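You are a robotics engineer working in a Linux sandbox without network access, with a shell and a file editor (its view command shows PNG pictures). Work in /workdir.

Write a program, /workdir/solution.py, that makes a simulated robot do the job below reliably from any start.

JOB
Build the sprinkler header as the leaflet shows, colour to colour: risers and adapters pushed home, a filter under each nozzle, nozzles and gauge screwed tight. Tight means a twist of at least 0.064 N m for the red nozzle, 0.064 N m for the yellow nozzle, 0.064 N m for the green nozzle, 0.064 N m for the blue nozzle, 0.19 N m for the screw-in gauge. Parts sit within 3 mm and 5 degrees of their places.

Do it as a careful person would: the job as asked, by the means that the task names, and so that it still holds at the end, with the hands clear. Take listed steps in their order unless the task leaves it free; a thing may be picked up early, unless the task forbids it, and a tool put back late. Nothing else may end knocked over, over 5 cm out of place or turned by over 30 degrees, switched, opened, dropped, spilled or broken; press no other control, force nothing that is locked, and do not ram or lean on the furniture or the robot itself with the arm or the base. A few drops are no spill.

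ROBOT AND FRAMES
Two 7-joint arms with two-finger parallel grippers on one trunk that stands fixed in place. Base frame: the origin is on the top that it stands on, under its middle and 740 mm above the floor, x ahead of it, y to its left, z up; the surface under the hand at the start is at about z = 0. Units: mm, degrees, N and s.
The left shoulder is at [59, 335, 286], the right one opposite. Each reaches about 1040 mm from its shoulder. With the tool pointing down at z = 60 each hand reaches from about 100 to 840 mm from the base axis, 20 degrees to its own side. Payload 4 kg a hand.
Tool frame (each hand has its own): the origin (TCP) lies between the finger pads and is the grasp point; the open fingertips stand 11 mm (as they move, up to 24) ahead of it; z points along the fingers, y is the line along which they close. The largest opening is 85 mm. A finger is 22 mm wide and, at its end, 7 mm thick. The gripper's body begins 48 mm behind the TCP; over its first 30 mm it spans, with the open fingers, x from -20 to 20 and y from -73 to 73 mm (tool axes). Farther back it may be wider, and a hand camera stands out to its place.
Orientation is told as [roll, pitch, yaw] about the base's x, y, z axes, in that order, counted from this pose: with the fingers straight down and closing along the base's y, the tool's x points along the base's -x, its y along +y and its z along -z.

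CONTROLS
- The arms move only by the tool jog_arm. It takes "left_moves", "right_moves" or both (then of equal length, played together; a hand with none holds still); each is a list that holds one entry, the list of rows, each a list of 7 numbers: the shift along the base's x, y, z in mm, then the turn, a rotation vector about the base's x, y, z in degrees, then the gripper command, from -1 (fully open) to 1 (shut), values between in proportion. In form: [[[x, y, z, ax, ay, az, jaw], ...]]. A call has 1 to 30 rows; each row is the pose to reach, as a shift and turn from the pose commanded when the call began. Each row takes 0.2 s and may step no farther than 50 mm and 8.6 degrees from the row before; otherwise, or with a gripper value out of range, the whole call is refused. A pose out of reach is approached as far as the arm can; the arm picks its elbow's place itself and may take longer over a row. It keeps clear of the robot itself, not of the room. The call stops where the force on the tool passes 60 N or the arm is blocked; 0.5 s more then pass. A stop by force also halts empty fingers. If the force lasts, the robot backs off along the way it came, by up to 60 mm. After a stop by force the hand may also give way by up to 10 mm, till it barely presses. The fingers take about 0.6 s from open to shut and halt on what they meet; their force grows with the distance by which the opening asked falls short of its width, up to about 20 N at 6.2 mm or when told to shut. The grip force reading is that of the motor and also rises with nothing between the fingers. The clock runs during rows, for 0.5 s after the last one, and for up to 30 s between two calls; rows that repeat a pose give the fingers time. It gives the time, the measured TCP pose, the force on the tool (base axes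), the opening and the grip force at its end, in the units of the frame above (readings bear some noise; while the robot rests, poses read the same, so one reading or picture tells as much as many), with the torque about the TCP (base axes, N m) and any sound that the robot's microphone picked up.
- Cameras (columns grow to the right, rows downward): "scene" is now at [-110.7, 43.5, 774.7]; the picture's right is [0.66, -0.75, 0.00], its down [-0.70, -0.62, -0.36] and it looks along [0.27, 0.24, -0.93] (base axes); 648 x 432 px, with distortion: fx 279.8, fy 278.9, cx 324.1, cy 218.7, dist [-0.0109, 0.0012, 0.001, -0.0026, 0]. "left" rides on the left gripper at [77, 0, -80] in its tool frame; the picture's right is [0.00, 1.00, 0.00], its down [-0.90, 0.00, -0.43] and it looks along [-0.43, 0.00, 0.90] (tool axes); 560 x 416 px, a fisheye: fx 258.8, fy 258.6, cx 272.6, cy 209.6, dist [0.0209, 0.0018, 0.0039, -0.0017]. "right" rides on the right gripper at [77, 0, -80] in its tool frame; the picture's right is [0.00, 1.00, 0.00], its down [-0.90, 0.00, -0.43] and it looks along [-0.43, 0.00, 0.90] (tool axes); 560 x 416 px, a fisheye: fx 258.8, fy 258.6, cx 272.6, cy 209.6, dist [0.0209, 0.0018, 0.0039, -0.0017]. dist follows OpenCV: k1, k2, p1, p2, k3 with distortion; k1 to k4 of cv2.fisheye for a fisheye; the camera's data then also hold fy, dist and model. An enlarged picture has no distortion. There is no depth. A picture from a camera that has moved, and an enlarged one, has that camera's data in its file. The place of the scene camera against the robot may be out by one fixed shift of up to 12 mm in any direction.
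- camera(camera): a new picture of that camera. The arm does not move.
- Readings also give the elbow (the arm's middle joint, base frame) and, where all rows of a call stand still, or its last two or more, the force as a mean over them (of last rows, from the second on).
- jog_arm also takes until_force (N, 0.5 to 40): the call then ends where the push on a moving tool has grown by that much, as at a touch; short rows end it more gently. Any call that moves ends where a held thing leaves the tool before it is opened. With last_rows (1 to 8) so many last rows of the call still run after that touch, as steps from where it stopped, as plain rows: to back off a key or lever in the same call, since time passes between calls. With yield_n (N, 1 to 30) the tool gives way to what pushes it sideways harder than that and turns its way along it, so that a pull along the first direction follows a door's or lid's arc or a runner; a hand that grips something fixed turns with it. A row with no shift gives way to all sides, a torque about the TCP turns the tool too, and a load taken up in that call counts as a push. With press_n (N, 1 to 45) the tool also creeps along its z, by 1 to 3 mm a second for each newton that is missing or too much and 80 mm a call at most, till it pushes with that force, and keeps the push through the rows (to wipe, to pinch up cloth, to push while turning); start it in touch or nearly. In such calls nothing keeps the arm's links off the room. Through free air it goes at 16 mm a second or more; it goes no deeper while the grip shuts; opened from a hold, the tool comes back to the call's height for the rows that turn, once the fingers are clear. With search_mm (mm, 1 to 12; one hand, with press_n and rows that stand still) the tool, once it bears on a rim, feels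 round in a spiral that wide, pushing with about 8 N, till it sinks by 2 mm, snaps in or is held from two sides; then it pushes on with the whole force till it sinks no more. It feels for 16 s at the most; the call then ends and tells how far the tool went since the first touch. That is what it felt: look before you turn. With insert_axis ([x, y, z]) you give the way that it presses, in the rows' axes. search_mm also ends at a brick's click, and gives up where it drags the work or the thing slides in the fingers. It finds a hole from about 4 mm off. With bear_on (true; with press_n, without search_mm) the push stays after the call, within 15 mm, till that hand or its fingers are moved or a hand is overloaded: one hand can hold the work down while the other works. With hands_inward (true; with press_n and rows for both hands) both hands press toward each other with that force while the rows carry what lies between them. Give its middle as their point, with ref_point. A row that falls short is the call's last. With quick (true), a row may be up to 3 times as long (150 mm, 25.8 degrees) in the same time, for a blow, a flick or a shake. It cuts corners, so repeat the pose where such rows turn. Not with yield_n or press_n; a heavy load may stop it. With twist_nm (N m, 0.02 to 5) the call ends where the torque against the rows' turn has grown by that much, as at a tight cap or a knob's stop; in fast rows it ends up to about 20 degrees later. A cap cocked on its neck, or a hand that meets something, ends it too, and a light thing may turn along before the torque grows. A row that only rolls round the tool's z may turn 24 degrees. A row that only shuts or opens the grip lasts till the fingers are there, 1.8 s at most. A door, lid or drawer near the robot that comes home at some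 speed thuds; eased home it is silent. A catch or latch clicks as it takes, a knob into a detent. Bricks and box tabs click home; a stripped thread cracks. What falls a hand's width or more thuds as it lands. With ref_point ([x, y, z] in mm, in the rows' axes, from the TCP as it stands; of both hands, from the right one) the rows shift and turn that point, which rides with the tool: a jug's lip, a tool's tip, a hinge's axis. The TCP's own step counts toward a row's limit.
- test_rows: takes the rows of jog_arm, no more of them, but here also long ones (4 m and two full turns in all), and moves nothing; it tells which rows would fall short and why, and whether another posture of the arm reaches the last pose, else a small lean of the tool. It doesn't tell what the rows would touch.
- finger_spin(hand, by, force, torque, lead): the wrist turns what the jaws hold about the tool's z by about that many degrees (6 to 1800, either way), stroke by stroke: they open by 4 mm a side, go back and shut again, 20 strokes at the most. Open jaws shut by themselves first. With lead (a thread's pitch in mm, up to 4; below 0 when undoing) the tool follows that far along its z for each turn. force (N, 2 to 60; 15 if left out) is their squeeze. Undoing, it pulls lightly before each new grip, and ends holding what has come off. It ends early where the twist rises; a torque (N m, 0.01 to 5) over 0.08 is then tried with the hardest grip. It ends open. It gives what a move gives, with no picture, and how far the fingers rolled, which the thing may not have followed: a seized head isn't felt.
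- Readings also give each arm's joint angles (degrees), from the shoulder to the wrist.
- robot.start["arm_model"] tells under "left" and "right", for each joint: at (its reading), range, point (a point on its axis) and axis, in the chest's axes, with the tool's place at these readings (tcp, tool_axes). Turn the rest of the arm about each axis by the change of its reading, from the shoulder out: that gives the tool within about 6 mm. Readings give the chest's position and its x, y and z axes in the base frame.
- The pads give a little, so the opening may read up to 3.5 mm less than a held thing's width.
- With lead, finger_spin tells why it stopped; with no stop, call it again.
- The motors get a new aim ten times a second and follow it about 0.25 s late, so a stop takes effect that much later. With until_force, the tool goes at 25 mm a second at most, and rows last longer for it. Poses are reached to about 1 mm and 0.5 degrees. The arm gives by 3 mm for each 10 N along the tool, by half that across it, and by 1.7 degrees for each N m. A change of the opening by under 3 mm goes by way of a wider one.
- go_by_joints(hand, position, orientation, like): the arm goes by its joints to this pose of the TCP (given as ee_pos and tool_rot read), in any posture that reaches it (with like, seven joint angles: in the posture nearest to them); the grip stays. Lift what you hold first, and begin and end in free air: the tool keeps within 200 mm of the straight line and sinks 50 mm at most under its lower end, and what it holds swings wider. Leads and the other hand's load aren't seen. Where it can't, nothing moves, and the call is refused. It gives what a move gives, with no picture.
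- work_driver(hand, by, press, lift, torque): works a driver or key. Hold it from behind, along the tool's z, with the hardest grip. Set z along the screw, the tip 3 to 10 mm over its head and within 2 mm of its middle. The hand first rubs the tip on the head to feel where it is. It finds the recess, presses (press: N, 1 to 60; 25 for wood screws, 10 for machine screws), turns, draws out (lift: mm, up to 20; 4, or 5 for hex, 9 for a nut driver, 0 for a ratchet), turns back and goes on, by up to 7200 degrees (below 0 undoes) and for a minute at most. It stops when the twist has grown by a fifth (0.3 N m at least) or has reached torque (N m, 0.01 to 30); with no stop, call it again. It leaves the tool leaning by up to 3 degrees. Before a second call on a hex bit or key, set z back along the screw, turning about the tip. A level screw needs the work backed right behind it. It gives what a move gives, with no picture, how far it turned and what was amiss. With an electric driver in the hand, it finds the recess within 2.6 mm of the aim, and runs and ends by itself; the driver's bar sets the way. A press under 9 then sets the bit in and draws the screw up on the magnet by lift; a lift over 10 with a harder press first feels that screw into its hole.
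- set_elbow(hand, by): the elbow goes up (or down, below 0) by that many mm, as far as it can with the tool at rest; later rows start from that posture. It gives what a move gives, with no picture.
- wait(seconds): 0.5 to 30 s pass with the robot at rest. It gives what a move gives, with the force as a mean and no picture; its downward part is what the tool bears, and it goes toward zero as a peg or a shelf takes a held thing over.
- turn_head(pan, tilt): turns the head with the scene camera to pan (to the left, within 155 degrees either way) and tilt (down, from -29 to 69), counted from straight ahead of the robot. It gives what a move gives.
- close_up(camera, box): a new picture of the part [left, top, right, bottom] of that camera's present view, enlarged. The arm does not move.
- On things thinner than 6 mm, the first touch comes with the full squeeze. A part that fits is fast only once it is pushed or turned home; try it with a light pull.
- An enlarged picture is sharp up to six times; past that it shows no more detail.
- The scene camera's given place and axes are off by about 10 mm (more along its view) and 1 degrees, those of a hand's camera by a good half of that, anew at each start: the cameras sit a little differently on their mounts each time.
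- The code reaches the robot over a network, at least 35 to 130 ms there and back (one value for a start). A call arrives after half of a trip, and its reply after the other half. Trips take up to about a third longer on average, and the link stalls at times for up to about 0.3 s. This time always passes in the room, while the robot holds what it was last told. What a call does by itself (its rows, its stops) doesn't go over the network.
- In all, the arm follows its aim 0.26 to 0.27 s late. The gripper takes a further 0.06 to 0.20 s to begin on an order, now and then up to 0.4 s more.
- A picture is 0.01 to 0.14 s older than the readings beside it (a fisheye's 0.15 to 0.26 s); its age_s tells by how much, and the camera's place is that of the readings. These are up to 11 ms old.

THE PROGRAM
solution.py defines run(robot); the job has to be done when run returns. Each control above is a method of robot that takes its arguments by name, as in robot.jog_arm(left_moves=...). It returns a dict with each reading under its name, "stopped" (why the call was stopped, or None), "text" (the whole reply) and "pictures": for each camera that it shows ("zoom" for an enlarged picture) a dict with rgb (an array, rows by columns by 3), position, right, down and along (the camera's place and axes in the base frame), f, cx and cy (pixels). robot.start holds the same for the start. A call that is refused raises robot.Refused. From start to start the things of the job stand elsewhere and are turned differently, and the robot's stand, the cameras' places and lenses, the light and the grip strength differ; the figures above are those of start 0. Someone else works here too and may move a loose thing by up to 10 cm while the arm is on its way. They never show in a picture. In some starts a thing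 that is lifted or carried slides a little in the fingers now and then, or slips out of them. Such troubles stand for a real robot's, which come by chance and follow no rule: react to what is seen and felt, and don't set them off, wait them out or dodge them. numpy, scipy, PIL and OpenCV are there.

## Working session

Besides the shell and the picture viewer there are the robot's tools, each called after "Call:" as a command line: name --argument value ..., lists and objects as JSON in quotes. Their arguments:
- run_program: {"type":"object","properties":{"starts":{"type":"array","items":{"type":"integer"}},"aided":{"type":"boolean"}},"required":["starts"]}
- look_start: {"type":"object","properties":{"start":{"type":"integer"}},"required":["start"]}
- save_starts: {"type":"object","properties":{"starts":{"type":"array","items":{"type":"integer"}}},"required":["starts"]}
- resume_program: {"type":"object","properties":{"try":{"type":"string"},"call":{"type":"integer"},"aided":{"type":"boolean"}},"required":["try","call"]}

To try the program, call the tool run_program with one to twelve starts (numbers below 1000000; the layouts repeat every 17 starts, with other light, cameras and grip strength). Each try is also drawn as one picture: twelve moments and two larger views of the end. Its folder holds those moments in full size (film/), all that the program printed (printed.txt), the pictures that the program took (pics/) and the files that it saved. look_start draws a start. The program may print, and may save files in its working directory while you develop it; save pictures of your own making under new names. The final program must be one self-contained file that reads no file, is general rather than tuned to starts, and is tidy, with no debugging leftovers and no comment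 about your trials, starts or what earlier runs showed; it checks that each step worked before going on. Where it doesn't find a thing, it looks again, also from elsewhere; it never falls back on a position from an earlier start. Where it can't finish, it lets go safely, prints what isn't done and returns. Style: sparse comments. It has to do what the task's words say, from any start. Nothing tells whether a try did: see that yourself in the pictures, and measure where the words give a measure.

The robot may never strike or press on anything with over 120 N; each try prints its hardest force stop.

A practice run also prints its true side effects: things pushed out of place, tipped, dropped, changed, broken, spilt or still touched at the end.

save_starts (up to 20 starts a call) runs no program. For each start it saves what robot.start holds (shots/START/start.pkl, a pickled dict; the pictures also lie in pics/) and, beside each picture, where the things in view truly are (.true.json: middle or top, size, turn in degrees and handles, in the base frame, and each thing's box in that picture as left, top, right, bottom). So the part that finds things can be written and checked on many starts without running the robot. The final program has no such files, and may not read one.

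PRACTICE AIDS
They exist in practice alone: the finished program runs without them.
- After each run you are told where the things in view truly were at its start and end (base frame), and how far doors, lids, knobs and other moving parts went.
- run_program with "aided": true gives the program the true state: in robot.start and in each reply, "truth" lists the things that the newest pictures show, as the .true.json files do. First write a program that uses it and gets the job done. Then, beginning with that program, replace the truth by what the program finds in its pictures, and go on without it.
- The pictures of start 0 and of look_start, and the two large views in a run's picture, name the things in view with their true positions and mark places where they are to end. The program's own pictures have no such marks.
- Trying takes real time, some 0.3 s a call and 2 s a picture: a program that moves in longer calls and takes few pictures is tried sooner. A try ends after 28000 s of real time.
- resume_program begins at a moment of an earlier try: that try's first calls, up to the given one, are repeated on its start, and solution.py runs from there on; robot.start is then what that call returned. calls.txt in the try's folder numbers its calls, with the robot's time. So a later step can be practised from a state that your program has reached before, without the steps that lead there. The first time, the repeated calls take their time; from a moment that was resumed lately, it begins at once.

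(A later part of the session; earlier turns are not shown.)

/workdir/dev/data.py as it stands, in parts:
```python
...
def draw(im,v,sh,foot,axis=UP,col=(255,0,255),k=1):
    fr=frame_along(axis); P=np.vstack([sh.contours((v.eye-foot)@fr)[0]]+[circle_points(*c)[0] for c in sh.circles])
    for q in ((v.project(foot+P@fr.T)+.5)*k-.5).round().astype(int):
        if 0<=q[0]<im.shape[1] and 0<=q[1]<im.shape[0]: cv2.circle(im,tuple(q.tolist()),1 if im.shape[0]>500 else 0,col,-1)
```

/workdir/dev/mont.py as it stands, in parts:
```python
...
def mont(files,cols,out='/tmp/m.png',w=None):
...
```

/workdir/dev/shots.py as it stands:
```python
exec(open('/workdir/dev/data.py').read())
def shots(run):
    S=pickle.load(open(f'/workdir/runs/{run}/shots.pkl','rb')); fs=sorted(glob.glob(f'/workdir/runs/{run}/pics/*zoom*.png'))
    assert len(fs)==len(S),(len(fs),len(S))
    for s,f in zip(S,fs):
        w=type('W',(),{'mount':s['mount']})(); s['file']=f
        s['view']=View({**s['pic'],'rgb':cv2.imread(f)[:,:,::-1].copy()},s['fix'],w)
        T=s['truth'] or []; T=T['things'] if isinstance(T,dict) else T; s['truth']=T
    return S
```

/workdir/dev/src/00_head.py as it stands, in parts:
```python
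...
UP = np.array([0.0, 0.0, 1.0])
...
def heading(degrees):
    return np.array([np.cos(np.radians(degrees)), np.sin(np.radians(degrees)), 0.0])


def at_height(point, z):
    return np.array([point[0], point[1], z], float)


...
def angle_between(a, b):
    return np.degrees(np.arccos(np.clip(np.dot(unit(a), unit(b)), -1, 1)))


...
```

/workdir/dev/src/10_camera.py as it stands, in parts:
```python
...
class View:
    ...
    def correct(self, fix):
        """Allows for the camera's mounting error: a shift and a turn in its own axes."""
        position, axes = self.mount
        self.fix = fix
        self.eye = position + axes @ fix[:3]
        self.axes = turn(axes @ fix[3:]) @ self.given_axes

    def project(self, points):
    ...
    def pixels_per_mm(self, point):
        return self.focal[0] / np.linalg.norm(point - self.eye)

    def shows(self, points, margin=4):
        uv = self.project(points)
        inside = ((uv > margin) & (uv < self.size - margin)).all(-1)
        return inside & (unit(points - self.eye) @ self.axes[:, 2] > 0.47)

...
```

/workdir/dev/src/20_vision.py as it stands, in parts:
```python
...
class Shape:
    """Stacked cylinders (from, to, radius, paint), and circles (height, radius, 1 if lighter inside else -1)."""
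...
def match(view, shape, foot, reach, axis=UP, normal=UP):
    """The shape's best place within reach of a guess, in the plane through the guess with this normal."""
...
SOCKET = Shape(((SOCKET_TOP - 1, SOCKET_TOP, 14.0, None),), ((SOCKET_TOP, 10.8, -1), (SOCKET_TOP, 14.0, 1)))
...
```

```bash
cd /workdir; for s in 2 1 14 16; do echo == $s; grep -E "^fix|^< survey" runs/019_start$s/log.txt;  tail -n 18 runs/019_start$s/log.txt | tr '\n' ';' | sed -E 's/ +/ /g; s/False//g' ; echo; done; grep -A 17 "^fix" runs/019_start2/log.txt | grep -E "^   [0-9]" | head -n 32
```

```text
== 2
fix [-0.01, 4.55, 10.97, 0.28, 0.7, -1.29] [248.79, 80.16, 0.0] 91.044
fix [-0.67, -1.8, 6.75, 0.38, -0.4, 0.27] [250.31, 80.15, 0.0] 89.658
< survey [[[248.8  80.2   0. ] 91.04] [[250.3  80.1   0. ] 89.66]]
[200. 200. 200. 200. 200. 200. 250. 250. 250. 190. 185. 175. 165. 160. 150. 145. 135. 130. 120. 115. 115. 115. 130. 230. 250. 250. 250. 250. 250.];gauge  [ 282.5 -202.7 18. ];red riser  [210.6 355.7 10. ];yellow riser  [237.8 433.4 10. ];green riser  [183.8 408.7 10. ];blue riser  [262.7 379.4 10. ];red adapter  [ 95.3 204. 0. ];yellow adapter  [146.5 117.3 -0. ];green adapter  [295.4 234.4 0. ];blue adapter  [205.4 101. 0. ];filter  [ 227.2 -214. 12. ];filter  [ 252.2 -252.7 12. ];filter  [ 213.5 -277.5 12. ];filter  [ 188.6 -238.8 12. ];red nozzle  [190.8 -60.5 0. ];yellow nozzle  [291.4 136.4 0. ];green nozzle  [ 93.3 -72. -0. ];blue nozzle  [134. 39.5 0. ];
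== 1
fix [-1.18, 2.51, 3.13, 0.08, -0.05, -0.14] [249.78, 80.13, 0.0] 89.969
fix [3.62, -2.23, -1.22, -0.57, 0.26, -0.68] [249.3, 80.31, 0.0] 90.366
< survey [[[249.8  80.1   0. ] 89.97] [[249.3  80.3   0. ] 90.37]]
[185. 185. 185. 185. 185. 190. 250. 250. 250. 200. 200. 200. 195. 195. 195. 190. 190. 190. 190. 190. 190. 190. 245. 250. 250. 250. 250. 250. 250.];gauge  [ 328. -233.8 18. ];red riser  [294.3 336.7 10. ];yellow riser  [363.1 385.5 10. ];green riser  [304.3 395.7 10. ];blue riser  [353.1 326.6 10. ];red adapter  [ 58.4 153.1 0. ];yellow adapter  [208.6 1. 0. ];green adapter  [148.7 213.4 0. ];blue adapter  [91.2 98.5 0. ];filter  [ 270. -239.4 12. ];filter  [ 292.1 -279.8 12. ];filter  [ 230.3 -261.5 12. ];filter  [ 251.9 -301.9 12. ];red nozzle  [125.5 -56.9 0. ];yellow nozzle  [195.3 168.8 0. ];green nozzle  [187.7 -87.8 0. ];blue nozzle  [101.4 25.5 0. ];
== 14
fix [-4.32, -1.46, 0.96, 0.35, 0.45, -0.23] [249.37, -219.63, 0.0] 90.464
fix [9.26, -2.6, -5.07, -0.76, -2.86, 1.58] [251.09, -219.41, 0.0] 87.269
< survey [[[ 249.4 -219.6    0. ] 90.46] [[ 251.1 -219.4    0. ] 87.27]]
[185. 185. 185. 185. 185. 185. 250. 250. 190. 190. 190. 190. 195. 195. 200. 200. 205. 210. 210. 215. 220. 250. 250. 250. 250. 250. 250. 250. 250.];gauge  [ 368.8 -576.8 18. ];red riser  [70.8 91.1 10. ];yellow riser True None;green riser  [ 86.9 154.6 10. ];blue riser  [130.1 85.5 10. ];red adapter  [ 219.4 -178.9 -0. ];yellow adapter  [ 277.8 -252.3 0. ];green adapter  [ 88.9 -67.1 0. ];blue adapter  [168.1 -96.8 0. ];filter  [ 332.7 -530.5 12. ];filter  [ 324.3 -547.9 12. ];filter  [ 310.8 -570.2 12. ];filter  [141.3 151.9 12. ];red nozzle  [ 71.4 -250.8 0. ];yellow nozzle  [ 141.6 -229.6 -0. ];green nozzle  [ 292.7 -317.2 0. ];blue nozzle  [ 152.5 -191.8 0. ];
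== 16
fix [0.79, -1.21, 1.38, 0.22, -0.35, 0.12] [249.99, 380.09, 0.0] 89.789
fix [-7.02, 7.36, 5.56, 0.61, 0.61, -0.76] [249.73, 380.52, 0.0] 90.648
< survey [[[250.  380.1   0. ] 89.79] [[249.7 380.5   0. ] 90.65]]
[200. 195. 195. 195. 200. 200. 250. 250. 250. 130. 130. 130. 130. 130. 135. 135. 140. 140. 140. 145. 145. 150. 180. 250. 250. 250. 250. 250. 250.];gauge  [240.3 51.1 18. ];red riser  [ 71.5 669.6 10. ];yellow riser  [138.8 718.7 10. ];green riser  [ 82.6 737.8 10. ];blue riser  [130.9 660.1 10. ];red adapter  [107.2 537.8 0. ];yellow adapter  [181.5 403.1 -0. ];green adapter  [162.9 530.3 0. ];blue adapter  [153.3 474.9 0. ];filter  [185.2 69.7 12. ];filter  [188.3 24.2 12. ];filter  [143.4 21.8 12. ];filter  [141.6 66.7 12. ];red nozzle  [291.3 299.8 0. ];yellow nozzle  [204.4 348.5 0. ];green nozzle  [207.5 193.8 0. ];blue nozzle  [209.3 291.9 0. ];
   1 [212. -57. 260.] 47 [-0.07, 0.09]
   2 [212. -57. 260.] 35 [0.16, -0.12]
   3 [212. -57. 260.] 20 [0.05, 0.13]
   1 [203. -11. 337.] 31 [0.12, -1.17]
   2 [203. -11. 337.] 19 [-0.36, 3.43]
   3 [203. -11. 337.] 10 [-1.57, 0.05]
   4 [203. -11. 337.] 15 [-3.68, -4.69]
   1 [270. 102. 335.] 13 [-2.21, -3.66]
   2 [270. 102. 335.] 5 [-0.52, 0.15]
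   3 [270. 102. 335.] 18 [-0.09, -0.42]
   4 [270. 102. 335.] 30 [0.04, -0.4]
   1 [260. 147. 260.] 4 [-1.75, -0.96]
   2 [260. 147. 260.] 17 [0.06, 3.94]
   3 [260. 147. 260.] 34 [-0.91, 0.18]
   1 [253.  51. 282.] 26 [-0.07, -1.25]
   2 [253.  51. 282.] 8 [-1.94, -1.68]
   3 [253.  51. 282.] 11 [2.13, -0.03]
   2 [261. -56. 260.] 35 [-0.09, -0.16]
   3 [261. -56. 260.] 19 [-0.1, 0.17]
   4 [261. -56. 260.] 4 [0.55, -0.47]
   1 [270. -12. 335.] 31 [-0.45, -0.03]
   2 [270. -12. 335.] 19 [-0.17, 0.24]
   3 [270. -12. 335.] 6 [0.32, 1.54]
   4 [270. -12. 335.] 11 [1.9, -2.36]
   1 [269. 102. 335.] 11 [-1.54, -2.22]
   2 [269. 102. 335.] 6 [-0.18, 1.36]
   3 [269. 102. 335.] 19 [0.11, 0.12]
   4 [269. 102. 335.] 31 [0.13, -0.09]
   1 [260. 147. 260.] 3 [-0.27, 0.01]
   2 [260. 147. 260.] 19 [0.49, -0.07]
   3 [260. 147. 260.] 36 [0.06, -0.32]
   1 [306.  70. 269.] 26 [0.18, -0.0]
```

```bash
cd /workdir; cat > /tmp/b.py <<'E'
exec(open('/workdir/dev/shots.py').read())
fs=[]
for run,idx in (('019_start2',(0,2,4,5,6,7,10,11)),('019_start14',(1,3,5,14,16,18,20,22))):
  S=shots(run)
  for i in idx:
    s=S[i]; v=s['view']; im=v.rgb[:,:,::-1].copy(); m=match(v,SOCKET,at_height(s['point'],0),14)
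    draw(im,v,SOCKET,m.foot); cv2.imwrite(f'/tmp/h{len(fs)}.png',im); fs.append(f'/tmp/h{len(fs)}.png')
mont(fs,6,w=320)
E
python3 /tmp/b.py
```

```text
(no output)
```

View /tmp/m.png

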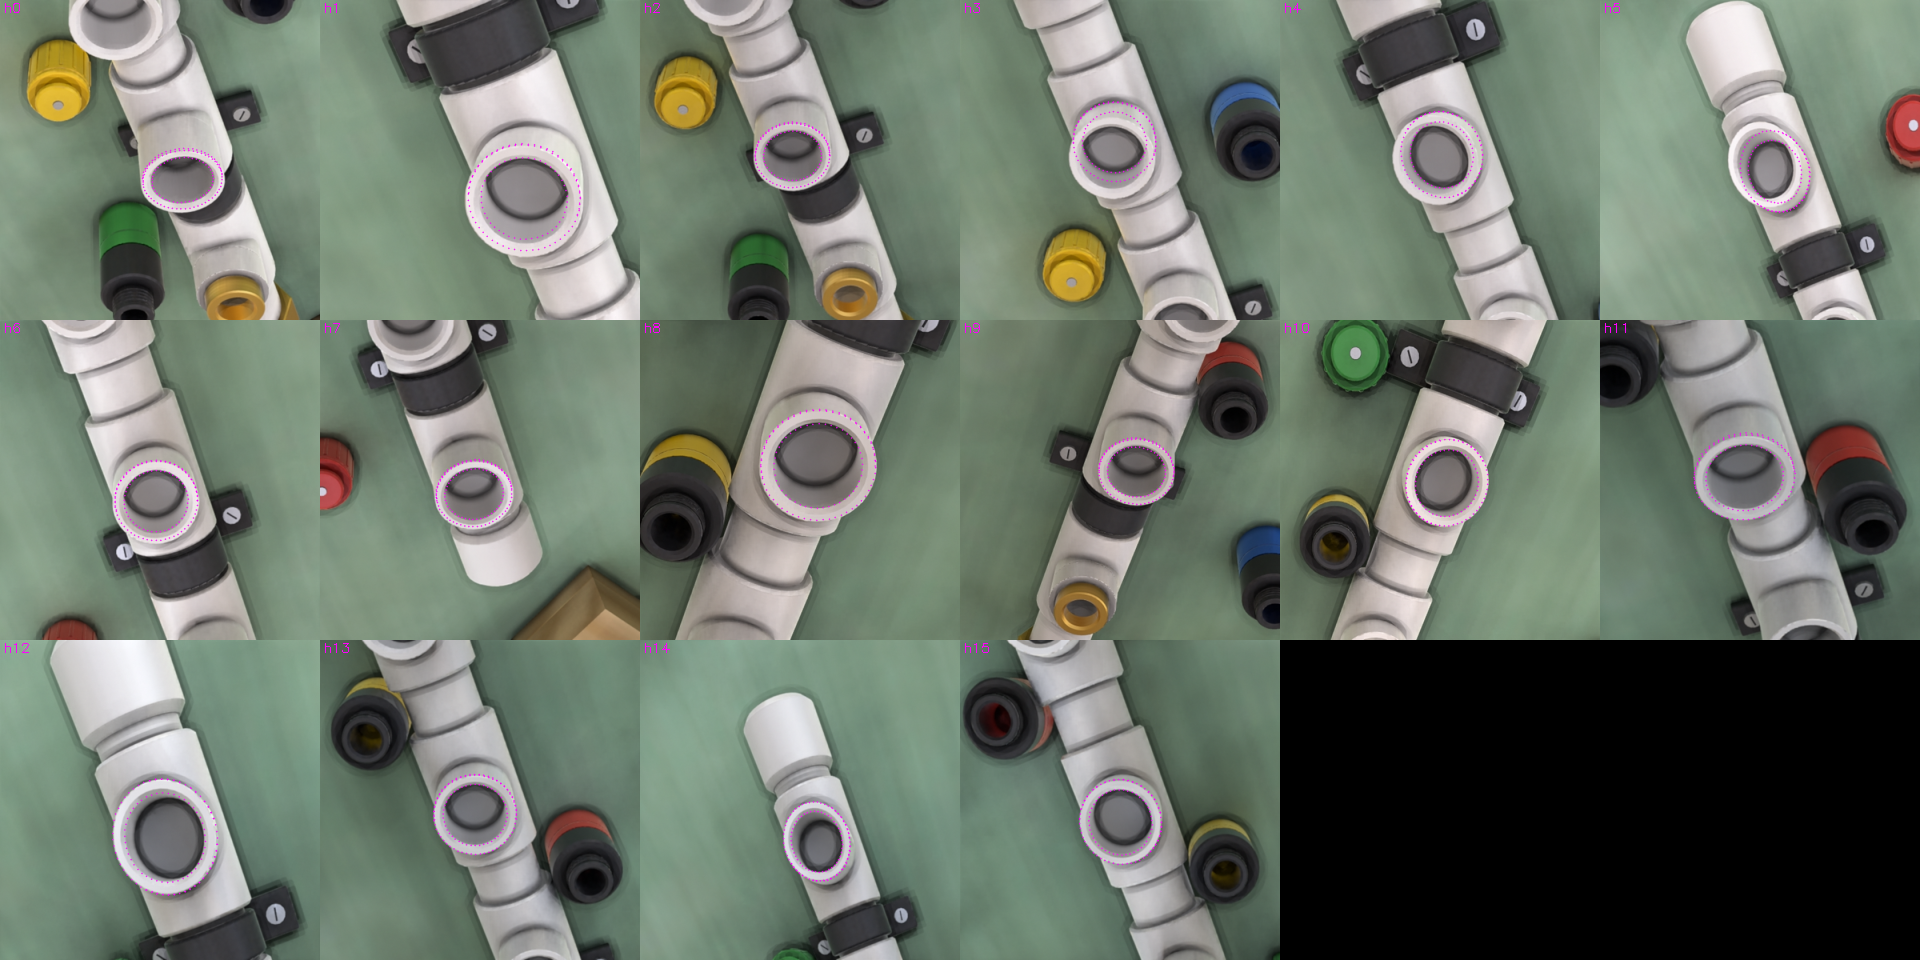

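```bash
cd /workdir; cat > /tmp/b.py <<'E'
exec(open('/workdir/dev/shots.py').read())
MY={2:80,1:80,14:-220,16:380}
SCREW=Shape(((3.5,4.5,3.0,'grey'),),((4.5,3.0,1),),('black',3))
data=[]; ims=[]
for st,my in MY.items():
    S=shots(f'019_start{st}'); m=np.array([250.,my,0])
    log=open(f'/workdir/runs/019_start{st}/log.txt').read().split('\n')
    side={int(l.split()[0]):l.split()[2] for l in log if 'close_up' in l}
    for sd in ('left','right'):
        obs=[]
        for s in S:
            if side[s['n']]!=sd: continue
            v=s['view']; i=int(np.clip(round((my+140-s['point'][1])/70),0,4))
            f=match(v,SOCKET,at_height(s['point'],0),14); top=m+[0,140-70*i,62.5]
            if angle_between(v.eye-top,UP)>18: obs.append((v,'k',i,v.project(f.foot+62.5*UP)))
            off=f.foot-at_height(top,0)
            for a in (1,-1):
                for b in (1,-1):
                    p=m+[24*b,105*a,0]+off
                    if v.shows(p,40):
                        g=match(v,SCREW,p,6)
                        if g.ring>0.55 and g.paint>0.5:
                            obs.append((v,'s',(a,b),v.project(g.foot+4.5*UP)))
                            if len(ims)<24 and len(obs)%3==0:
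                                im=v.rgb[:,:,::-1].copy(); draw(im,v,SCREW,g.foot); c=obs[-1][3].astype(int); im=cv2.getRectSubPix(im,(100,100),tuple(map(float,c))); cv2.imwrite(f'/tmp/h{len(ims)}.png',cv2.resize(im,(200,200))); ims.append(f'/tmp/h{len(ims)}.png')
        data.append((st,sd,m,obs)); print(st,sd,sum(o[1]=='s' for o in obs),len(obs))
def err(x,show=False):
    out=[]
    for k,(st,sd,m,obs) in enumerate(data):
        fx=x[3+9*k:12+9*k]; c=m+[fx[6],fx[7],0]; al,ac=heading(90+fx[8]),heading(fx[8]); r=[]
        for v,t,i,px in obs:
            v.correct(fx[:6]); p=c+(140-70*i)*al+62.5*UP if t=='k' else c+i[0]*x[0]*al+i[1]*x[1]*ac+x[2]*UP
            r.append((v.project(p)-px)/v.pixels_per_mm(p))
        r=np.array(r); out.append(r.ravel()); ts=np.array([o[1]=='s' for o in obs])
        if show: print(st,sd,fx.round(2),'screw med',np.median(np.linalg.norm(r[ts],axis=1)).round(2),'sock',np.median(np.linalg.norm(r[~ts],axis=1)).round(2), np.median(r[~ts],0).round(2))
    return np.concatenate(out+[0.003*x[3:]])
x=least_squares(err,np.r_[105,24,4.5,np.zeros(9*len(data))],loss='soft_l1',f_scale=0.15,max_nfev=25).x
x=least_squares(err,x,loss='cauchy',f_scale=0.15,max_nfev=15).x
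print(x[:3]); err(x,True); mont(ims,8,w=200)
E
time python3 /tmp/b.py
```

```text
2 left 3 18
2 right 1 12
1 left 2 11
1 right 5 12
14 left 10 16
14 right 4 12
16 left 6 14
16 right 2 10
[105.3   23.47   2.51]
2 left [ 1.16  1.49  8.58 -0.31  0.27 -0.07  0.1  -0.07 -0.04] screw med 0.77 sock 1.19 [-0.06  0.04]
2 right [-0.02 -1.01  5.15  0.5  -0.55  0.11  0.33 -0.05 -0.35] screw med 1.23 sock 0.4 [ 0.04 -0.03]
1 left [-0.36  1.22  1.87 -0.1  -0.23  0.33  0.33  0.28 -0.4 ] screw med 0.15 sock 0.6 [-0.11  0.  ]
1 right [ 1.86 -1.45 -1.44 -0.46  0.67 -1.18 -1.14  0.79  0.92] screw med 0.15 sock 0.2 [ 0.  -0.1]
14 left [-1.24 -0.35 -5.53 -0.18 -0.27 -0.12 -0.01  0.73 -0.01] screw med 0.57 sock 0.14 [-0.07  0.01]
14 right [-0.57 -0.92  0.49  0.47 -0.43  0.24 -0.44  0.35 -0.18] screw med 0.14 sock 0.29 [0.03 0.  ]
16 left [ 0.34 -0.98  1.14  0.27 -0.24 -0.   -0.19  0.15 -0.03] screw med 0.22 sock 0.1 [0.   0.06]
16 right [-1.51  1.12  2.77 -0.8  -0.86  0.64  1.23  0.24 -1.17] screw med 1.62 sock 0.96 [ 0.02 -0.32]
real	1m15.258s
user	1m16.629s
sys	0m2.872s
```

View /tmp/m.png

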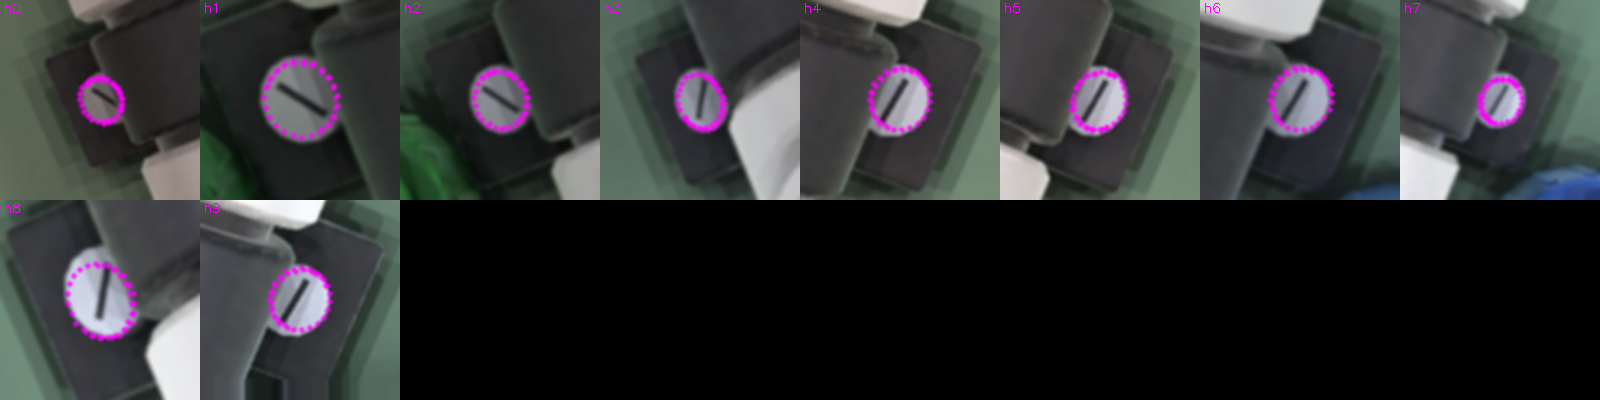

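```bash
cd /workdir && wc -l dev/src/*.py && cat dev/build.sh && ls runs | tail -30
```

```text
   46 dev/src/00_head.py
  117 dev/src/10_camera.py
  194 dev/src/20_vision.py
  117 dev/src/25_parts.py
  188 dev/src/30_arm.py
  129 dev/src/40_plan.py
  103 dev/src/45_bench.py
  297 dev/src/50_job.py
 1191 total
#!/bin/bash
# dev/build.sh [extra files...] -> solution.py
cd /workdir; cat dev/src/*.py "$@" > solution.py; python3 -m py_compile solution.py
004_start6
005_start6
006_start6
007_start6
008_start6
009_start6
010_start6
011_start6
012_start6
013_start6
014_start6
015_start6
016_start14
016_start16
017_start0
017_start1
017_start10
017_start13
017_start15
017_start2
017_start3
017_start31
017_start4
017_start7
018_start2
018_start6
019_start1
019_start14
019_start16
019_start2
```

```bash
cd /workdir && cat dev/src/00_head.py dev/src/10_camera.py dev/src/20_vision.py
```

```text
"""Builds the sprinkler header: gauge, risers, adapters, filters, nozzles.

Lengths are in mm, angles in degrees, forces in N, all in the base frame unless named otherwise.
"""
import itertools
from dataclasses import dataclass, field, replace
from functools import cached_property

import cv2
import numpy as np
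from scipy.optimize import least_squares, minimize
from scipy.spatial.transform import Rotation

UP = np.array([0.0, 0.0, 1.0])


class Trouble(Exception):
    """A step did not go as planned."""


def unit(v):
    return v / (np.linalg.norm(v, axis=-1, keepdims=True) + 1e-12)


def heading(degrees):
    return np.array([np.cos(np.radians(degrees)), np.sin(np.radians(degrees)), 0.0])


def at_height(point, z):
    return np.array([point[0], point[1], z], float)


def turn(rotvec):
    return Rotation.from_rotvec(rotvec, degrees=True).as_matrix()


def angle_between(a, b):
    return np.degrees(np.arccos(np.clip(np.dot(unit(a), unit(b)), -1, 1)))


def segment_distance(points, a, b):
    d = b - a
    t = np.clip((points - a) @ d / (d @ d + 1e-9), 0, 1)
    return np.linalg.norm(points - a - t[..., None] * d, axis=-1)


# ---------------------------------------------------------------- cameras

BENCH_COLOUR = np.float32([128, 160, 132])
# hue, its spread, range of saturation, range of value
PAINTS = {
    'red': (0, 14, (0.42, 2), (0.2, 9)),
    'yellow': (50, 11, (0.5, 2), (0.3, 9)),
    'green': (132, 28, (0.42, 2), (0.2, 9)),
    'blue': (215, 20, (0.42, 2), (0.25, 9)),
    'black': (0, 200, (-1, 0.5), (-1, 0.4)),
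    'white': (0, 200, (-1, 0.13), (0.5, 9)),
    'grey': (0, 200, (-1, 0.17), (0.25, 9)),
    'brass': (38, 14, (0.4, 2), (0.25, 9)),
    'bench': (125, 35, (0.12, 0.4), (0.35, 9)),
}


class View:
    """A picture with its camera's geometry; an enlarged one names the `whole` view that it is part of."""

    def __init__(self, picture, fix=np.zeros(6), whole=None):
        self.rgb = np.asarray(picture['rgb'])
        self.size = np.array(self.rgb.shape[1::-1])
        self.focal = np.array([picture['f'], picture.get('fy', picture['f'])])
        self.centre = np.array([picture['cx'], picture['cy']]) - 0.5
        self.fisheye = picture.get('model') == 'fisheye'
        self.dist = np.array(picture.get('dist', np.zeros(5)), float)
        self.given_axes = Rotation.from_matrix(
            np.array([picture[k] for k in ('right', 'down', 'along')]).T).as_matrix()
        self.whole = whole or self
        self.mount = whole.mount if whole else (np.array(picture['position']), self.given_axes)
        self.edge_maps = {}
        self.correct(fix)

    def correct(self, fix):
        """Allows for the camera's mounting error: a shift and a turn in its own axes."""
        position, axes = self.mount
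        self.fix = fix
        self.eye = position + axes @ fix[:3]
        self.axes = turn(axes @ fix[3:]) @ self.given_axes

    def project(self, points):
        q, k = (np.asarray(points, float) - self.eye) @ self.axes, self.dist
        if self.fisheye:
            r = np.hypot(q[..., 0], q[..., 1]) + 1e-9
            t = np.arctan2(r, q[..., 2])
            m = q[..., :2] * (t * np.polyval([*k[3::-1], 1], t * t) / r)[..., None]
        else:
            x, y = np.moveaxis(np.clip(q[..., :2] / np.maximum(q[..., 2:], 1e-3), -3, 3), -1, 0)
            r2 = x * x + y * y
            g = 1 + r2 * (k[0] + r2 * k[1])
            m = np.stack([x * g + 2 * k[2] * x * y + k[3] * (r2 + 2 * x * x),
                          y * g + 2 * k[3] * x * y + k[2] * (r2 + 2 * y * y)], -1)
        return m * self.focal + self.centre

    def ray(self, pixels):
        m = (np.asarray(pixels, float) - self.centre) / self.focal
        if self.fisheye:
            t = r = np.linalg.norm(m, axis=-1, keepdims=True) + 1e-9
            for _ in range(8):
                t = r / np.polyval([*self.dist[3::-1], 1], t * t)
            q = np.concatenate([m * np.sin(t) / r, np.cos(t)], -1)
        else:
            m = cv2.undistortPoints(m.reshape(-1, 1, 2), np.eye(3), self.dist).reshape(m.shape)
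            q = unit(np.concatenate([m, np.ones_like(m[..., :1])], -1))
        return q @ self.axes.T

    def on_plane(self, pixels, z):
        d = self.ray(pixels)
        return self.eye + d * ((z - self.eye[2]) / np.minimum(d[..., 2:], -1e-3))

    def pixels_per_mm(self, point):
        return self.focal[0] / np.linalg.norm(point - self.eye)

    def shows(self, points, margin=4):
        uv = self.project(points)
        inside = ((uv > margin) & (uv < self.size - margin)).all(-1)
        return inside & (unit(points - self.eye) @ self.axes[:, 2] > 0.47)

    def edges(self, point):
        """Edge direction as a doubled angle, and the slope of brightness; both level off towards one."""
        blur = float(np.clip(round(0.5 * self.pixels_per_mm(point)) / 2, 0.9, 2.5))
        if blur not in self.edge_maps:
            image = cv2.GaussianBlur(np.sqrt(self.rgb.astype(np.float32) + 8), (0, 0), blur)
            gx, gy = (cv2.Scharr(image, -1, *order, scale=blur / 29) for order in ((1, 0), (0, 1)))
            xx, yy, xy = (gx * gx).sum(2), (gy * gy).sum(2), (gx * gy).sum(2)
            size = np.sqrt(xx + yy) + 1e-6
            slope = np.dstack([gx.mean(2), gy.mean(2)])
            self.edge_maps[blur] = (np.dstack([xx - yy, 2 * xy]) / (size * (size + 0.25))[..., None],
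                                    slope / (np.linalg.norm(slope, axis=2, keepdims=True) + 0.25))
        return self.edge_maps[blur]

    @cached_property
    def paints(self):
        """For each paint, how well each pixel agrees with it; the bench serves to balance the colours."""
        image = self.rgb.astype(np.float32)
        pixels = image[::4, ::4].reshape(-1, 3)
        red, green, blue = pixels.T
        bench = pixels[(green > 1.07 * red) & (green > 1.02 * blue) & (green < 1.9 * red) & (green > 60) & (green < 235)]
        if len(bench) > 200:
            image *= BENCH_COLOUR / np.median(bench, 0)
        hue, saturation, value = cv2.split(cv2.cvtColor(image / 255, cv2.COLOR_RGB2HSV))

        def within(x, low, high, soft):
            return np.clip(np.minimum(x - low, high - x) / soft + 0.5, 0, 1)

        return {name: within((hue - h + 180) % 360, 180 - spread, 180 + spread, 8)
                * within(saturation, *s, 0.08) * within(value, *v, 0.1)
                for name, (h, spread, s, v) in PAINTS.items()}


def lookup(image, pixels):
    """The image's values at an array of pixels; zero outside it."""
    flat = pixels.astype(np.float32).reshape(-1, pixels.shape[-2], 2)
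    return cv2.remap(image, flat, None, cv2.INTER_LINEAR).reshape(pixels.shape[:-1] + image.shape[2:])


# ---------------------------------------------------------------- finding things

def circle_points(z, radius, sense=1):
    a = sense * np.linspace(0, 2 * np.pi, int(radius * 3) + 14, endpoint=False)
    step = sense * 2 * np.pi * radius / len(a)
    return np.c_[radius * np.cos(a), radius * np.sin(a), z + 0 * a], step * np.c_[-np.sin(a), np.cos(a), 0 * a]


@dataclass(frozen=True)
class Shape:
    """Stacked cylinders (from, to, radius, paint), and circles (height, radius, 1 if lighter inside else -1)."""
    bands: tuple
    circles: tuple = ()
    ground: tuple = ()

    @property
    def length(self):
        return self.bands[-1][1]

    @property
    def radius(self):
        return max(band[2] for band in self.bands)

    def standing_on(self, paint, height):
        """What shows of the shape above a surface of this paint."""
        bands = tuple((max(low, height), high, *rest) for low, high, *rest in self.bands if high > height)
        return Shape(bands, self.circles, (paint, height))

    def hidden(self, points, eye):
        """Whether the shape itself hides points from the eye, all in its own frame."""
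        d = eye - points
        d[:, 2] += 1e-6
        nearest = -(points[:, :2] * d[:, :2]).sum(1) / ((d[:, :2] ** 2).sum(1) + 1e-9)
        hidden = np.zeros(len(points), bool)
        for low, high, radius, _ in self.bands:
            enter, leave = np.sort((np.array([[low + 0.1], [high - 0.1]]) - points[:, 2]) / d[:, 2], 0)
            t = np.clip(nearest, np.maximum(enter, 0), leave)
            hidden |= (leave > 0) & (np.linalg.norm(points[:, :2] + t[:, None] * d[:, :2], axis=1) < radius - 0.1)
        return hidden

    def contours(self, eye):
        """Visible points on the outline and short steps along it."""
        rims = {(z, radius) for low, high, radius, _ in self.bands for z in (low, high)}
        points, steps = map(list, zip(*(circle_points(*rim) for rim in rims)))
        for (low, high, radius, _), side in itertools.product(self.bands, (-1, 1)):
            if np.hypot(*eye[:2]) > radius:
                a = np.arctan2(eye[1], eye[0]) + side * np.arccos(radius / np.hypot(*eye[:2]))
                z = np.arange(low + 1, high, 2)
                points.append(np.c_[radius * np.cos(a) + 0 * z, radius * np.sin(a) + 0 * z, z])
                steps.append(np.tile(2 * UP, (len(z), 1)))
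        points, steps = np.vstack(points), np.vstack(steps)
        seen = ~self.hidden(points, eye)
        return points[seen], steps[seen]

    def patches(self, eye):
        """For each paint, visible points on the surface and the area that each shows to the eye."""
        found = {}
        for low, high, radius, paint in self.bands:
            a, f = (x.ravel() for x in np.meshgrid(np.radians(np.arange(0, 360, 24)), (0.2, 0.5, 0.8)))
            out = np.c_[np.cos(a), np.sin(a), 0 * a]
            disc = out * radius * np.sqrt(f)[:, None]
            points = np.vstack([out * radius + np.outer(low + f * (high - low), UP), disc + low * UP, disc + high * UP])
            normals = np.vstack([out * 2 * (high - low), 0 * out - radius * UP, 0 * out + radius * UP])
            area = (normals * unit(eye - points)).sum(1) * np.pi * radius / len(a)
            seen = (area > 0) & ~self.hidden(points, eye)
            if paint and seen.any():
                found.setdefault(paint, []).append(np.c_[points[seen], area[seen]])
        if self.ground:
            points = circle_points(self.ground[1], self.radius + 5)[0][::2]
            points = points[~self.hidden(points, eye)]
            found.setdefault(self.ground[0], []).append(np.c_[points, np.full(len(points), 8.0)])
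        return {paint: np.vstack(rows) for paint, rows in found.items()}


@dataclass
class Match:
    foot: np.ndarray
    axis: np.ndarray
    edge: float
    paint: float
    ring: float

    @property
    def score(self):
        return self.paint * (self.edge + max(self.ring, self.edge))


def frame_along(axis):
    side = unit(np.cross(axis, [0.0, 1.0, 0.0] if abs(axis[1]) < 0.8 else [1.0, 0.0, 0.0]))
    return np.array([side, np.cross(axis, side), axis]).T


def compare(view, shape, foot, axis, shifts):
    """How well outline, paints and circles agree with the picture, for each shift of their image in pixels."""
    frame = frame_along(axis)
    eye = (view.eye - foot) @ frame
    scores = np.outer([0.0, 1.0, 0.0], np.ones(len(shifts)))
    directions, slopes = view.edges(foot)

    def trace(points, steps):
        pixels = view.project(foot + points @ frame.T)
        du, dv = (view.project(foot + (points + 0.01 * steps) @ frame.T) - pixels).T
        return pixels + shifts[:, None], du, dv, np.hypot(du, dv) + 1e-9

    pixels, du, dv, length = trace(*shape.contours(eye))
    weights = np.c_[dv * dv - du * du, -2 * du * dv] / length[:, None] / length.sum()
    scores[0] = np.einsum('knc,nc->k', lookup(directions, pixels), weights)
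    patches = shape.patches(eye)
    total = sum(np.sqrt(rows[:, 3].sum()) for rows in patches.values())
    for name, rows in patches.items():
        pixels = view.project(foot + rows[:, :3] @ frame.T) + shifts[:, None]
        area = rows[:, 3].sum()
        scores[1] *= (0.03 + lookup(view.paints[name], pixels) @ rows[:, 3] / area) ** (np.sqrt(area) / total)
    for circle in shape.circles if eye[2] > shape.length else ():
        pixels, du, dv, length = trace(*circle_points(*circle))
        weights = np.c_[dv, -du] / length.sum() / len(shape.circles)
        scores[2] += np.einsum('knc,nc->k', lookup(slopes, pixels), weights)
    return scores


def square_grid(reach, step):
    line = np.arange(-np.ceil(reach / step), np.ceil(reach / step) + 1) * step
    return np.stack(np.meshgrid(line, line), -1).reshape(-1, 2)


def match(view, shape, foot, reach, axis=UP, normal=UP):
    """The shape's best place within reach of a guess, in the plane through the guess with this normal."""
    pixels = reach * view.pixels_per_mm(foot)
    coarse = max(1.0, pixels / 40)
    for span, step, weights in ((pixels, coarse, (0.5, 1, 1)), (2.5 * coarse, 0.6, (0.5, 0.3, 1)), (0.6, 0.15, (0.3, 0, 1))):
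        shifts = square_grid(span, step)
        scores = compare(view, shape, foot, axis, shifts)
        best = np.argmax(weights @ scores)
        top = foot + axis * (shape.length if axis[2] > 0.7 else shape.length / 2)
        ray = view.ray(view.project(top) + shifts[best])
        foot = foot + view.eye + ray * ((top - view.eye) @ normal) / (ray @ normal) - top
    return Match(foot, axis, *scores[:, best])


SOCKET_TOP, PORT_TOP, PITCH = 62.5, 61.6, 70.0
SOCKET = Shape(((SOCKET_TOP - 1, SOCKET_TOP, 14.0, None),), ((SOCKET_TOP, 10.8, -1), (SOCKET_TOP, 14.0, 1)))
# paint, weight, height, places along and across the manifold; it is measured from its middle towards the brass end
MANIFOLD_MARKS = (
    ('white', 1.0, 42, [(s, t) for s in range(-190, 181, 12) if abs(abs(s) - 105) > 14 for t in (-9, 9)]),
    ('black', 0.6, 45, [(s, t) for s in (-105, 105) for t in (-8, 0, 8)]),
    ('brass', 0.6, 40, [(s, t) for s in (195, 203, 211) for t in (-5, 5)]),
    ('bench', 1.0, 28, [(s, t) for s in range(-190, 200, 20) for t in (-30, 30)] + [(-215, 0)]))


def find_manifold(view, around, reach, bearings):
    """(score, middle, bearing of the brass end) where the manifold's paints fit best."""
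    cell, border = 4.0, 60
    nx, ny = (int(r / cell) for r in reach)
    x, y = np.meshgrid(*(around[i] + cell * np.arange(-n - border, n + border) for i, n in enumerate((nx, ny))),
                       indexing='ij')
    maps = [lookup(view.paints[paint], view.project(np.dstack([x, y, z + 0 * x])))
            for paint, _, z, _ in MANIFOLD_MARKS]
    found = []
    for bearing in bearings:
        score = 0
        for layer, (_, weight, _, places) in zip(maps, MANIFOLD_MARKS):
            offsets = np.array(places) @ np.array([heading(bearing), heading(bearing + 90)])[:, :2]
            for i, j in np.rint(offsets / cell).astype(int) + border:
                score = score + layer[i:i + 2 * nx, j:j + 2 * ny] * (weight / len(places))
        i, j = np.add(np.unravel_index(score.argmax(), score.shape), border)
        found.append((score.max(), np.array([x[i, j], y[i, j], 0.0]), bearing))
    return max(found, key=lambda item: item[0])


def outlets(middle, bearing):
    """Where the gauge's port and the four sockets stand on the bench, from the brass end on."""
    return middle + np.outer(np.arange(2, -3, -1) * PITCH, heading(bearing))


def calibrate(sightings, middle, bearing):
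    """A camera's mounting error and the manifold's middle and bearing, from (view, outlet, pixel); None if unsure."""
    spread = np.array([8, 8, 8, 0.8, 0.8, 0.8, 50, 50, 10])
    start = np.r_[np.zeros(6), middle[:2], bearing]

    def errors(x):
        tops = outlets(at_height(x[6:8], SOCKET_TOP), x[8])
        for view, _, _ in sightings:
            view.correct(x[:6])
        misses = [(view.project(tops[i]) - pixel) / view.pixels_per_mm(tops[i]) for view, i, pixel in sightings]
        return np.r_[np.ravel(misses), 0.05 * (x - start) / spread]

    x = least_squares(errors, start, loss='soft_l1', f_scale=0.3).x
    x = least_squares(errors, x, loss='cauchy', f_scale=0.3).x
    agree = np.linalg.norm(errors(x)[:-len(x)].reshape(-1, 2), axis=1) < 0.5
    poses = [view.whole for view, _, _ in itertools.compress(sightings, agree)]
    if len({pose for pose in poses if poses.count(pose) >= 2}) >= 4:
        return x[:6], at_height(x[6:8], 0), x[8]
```

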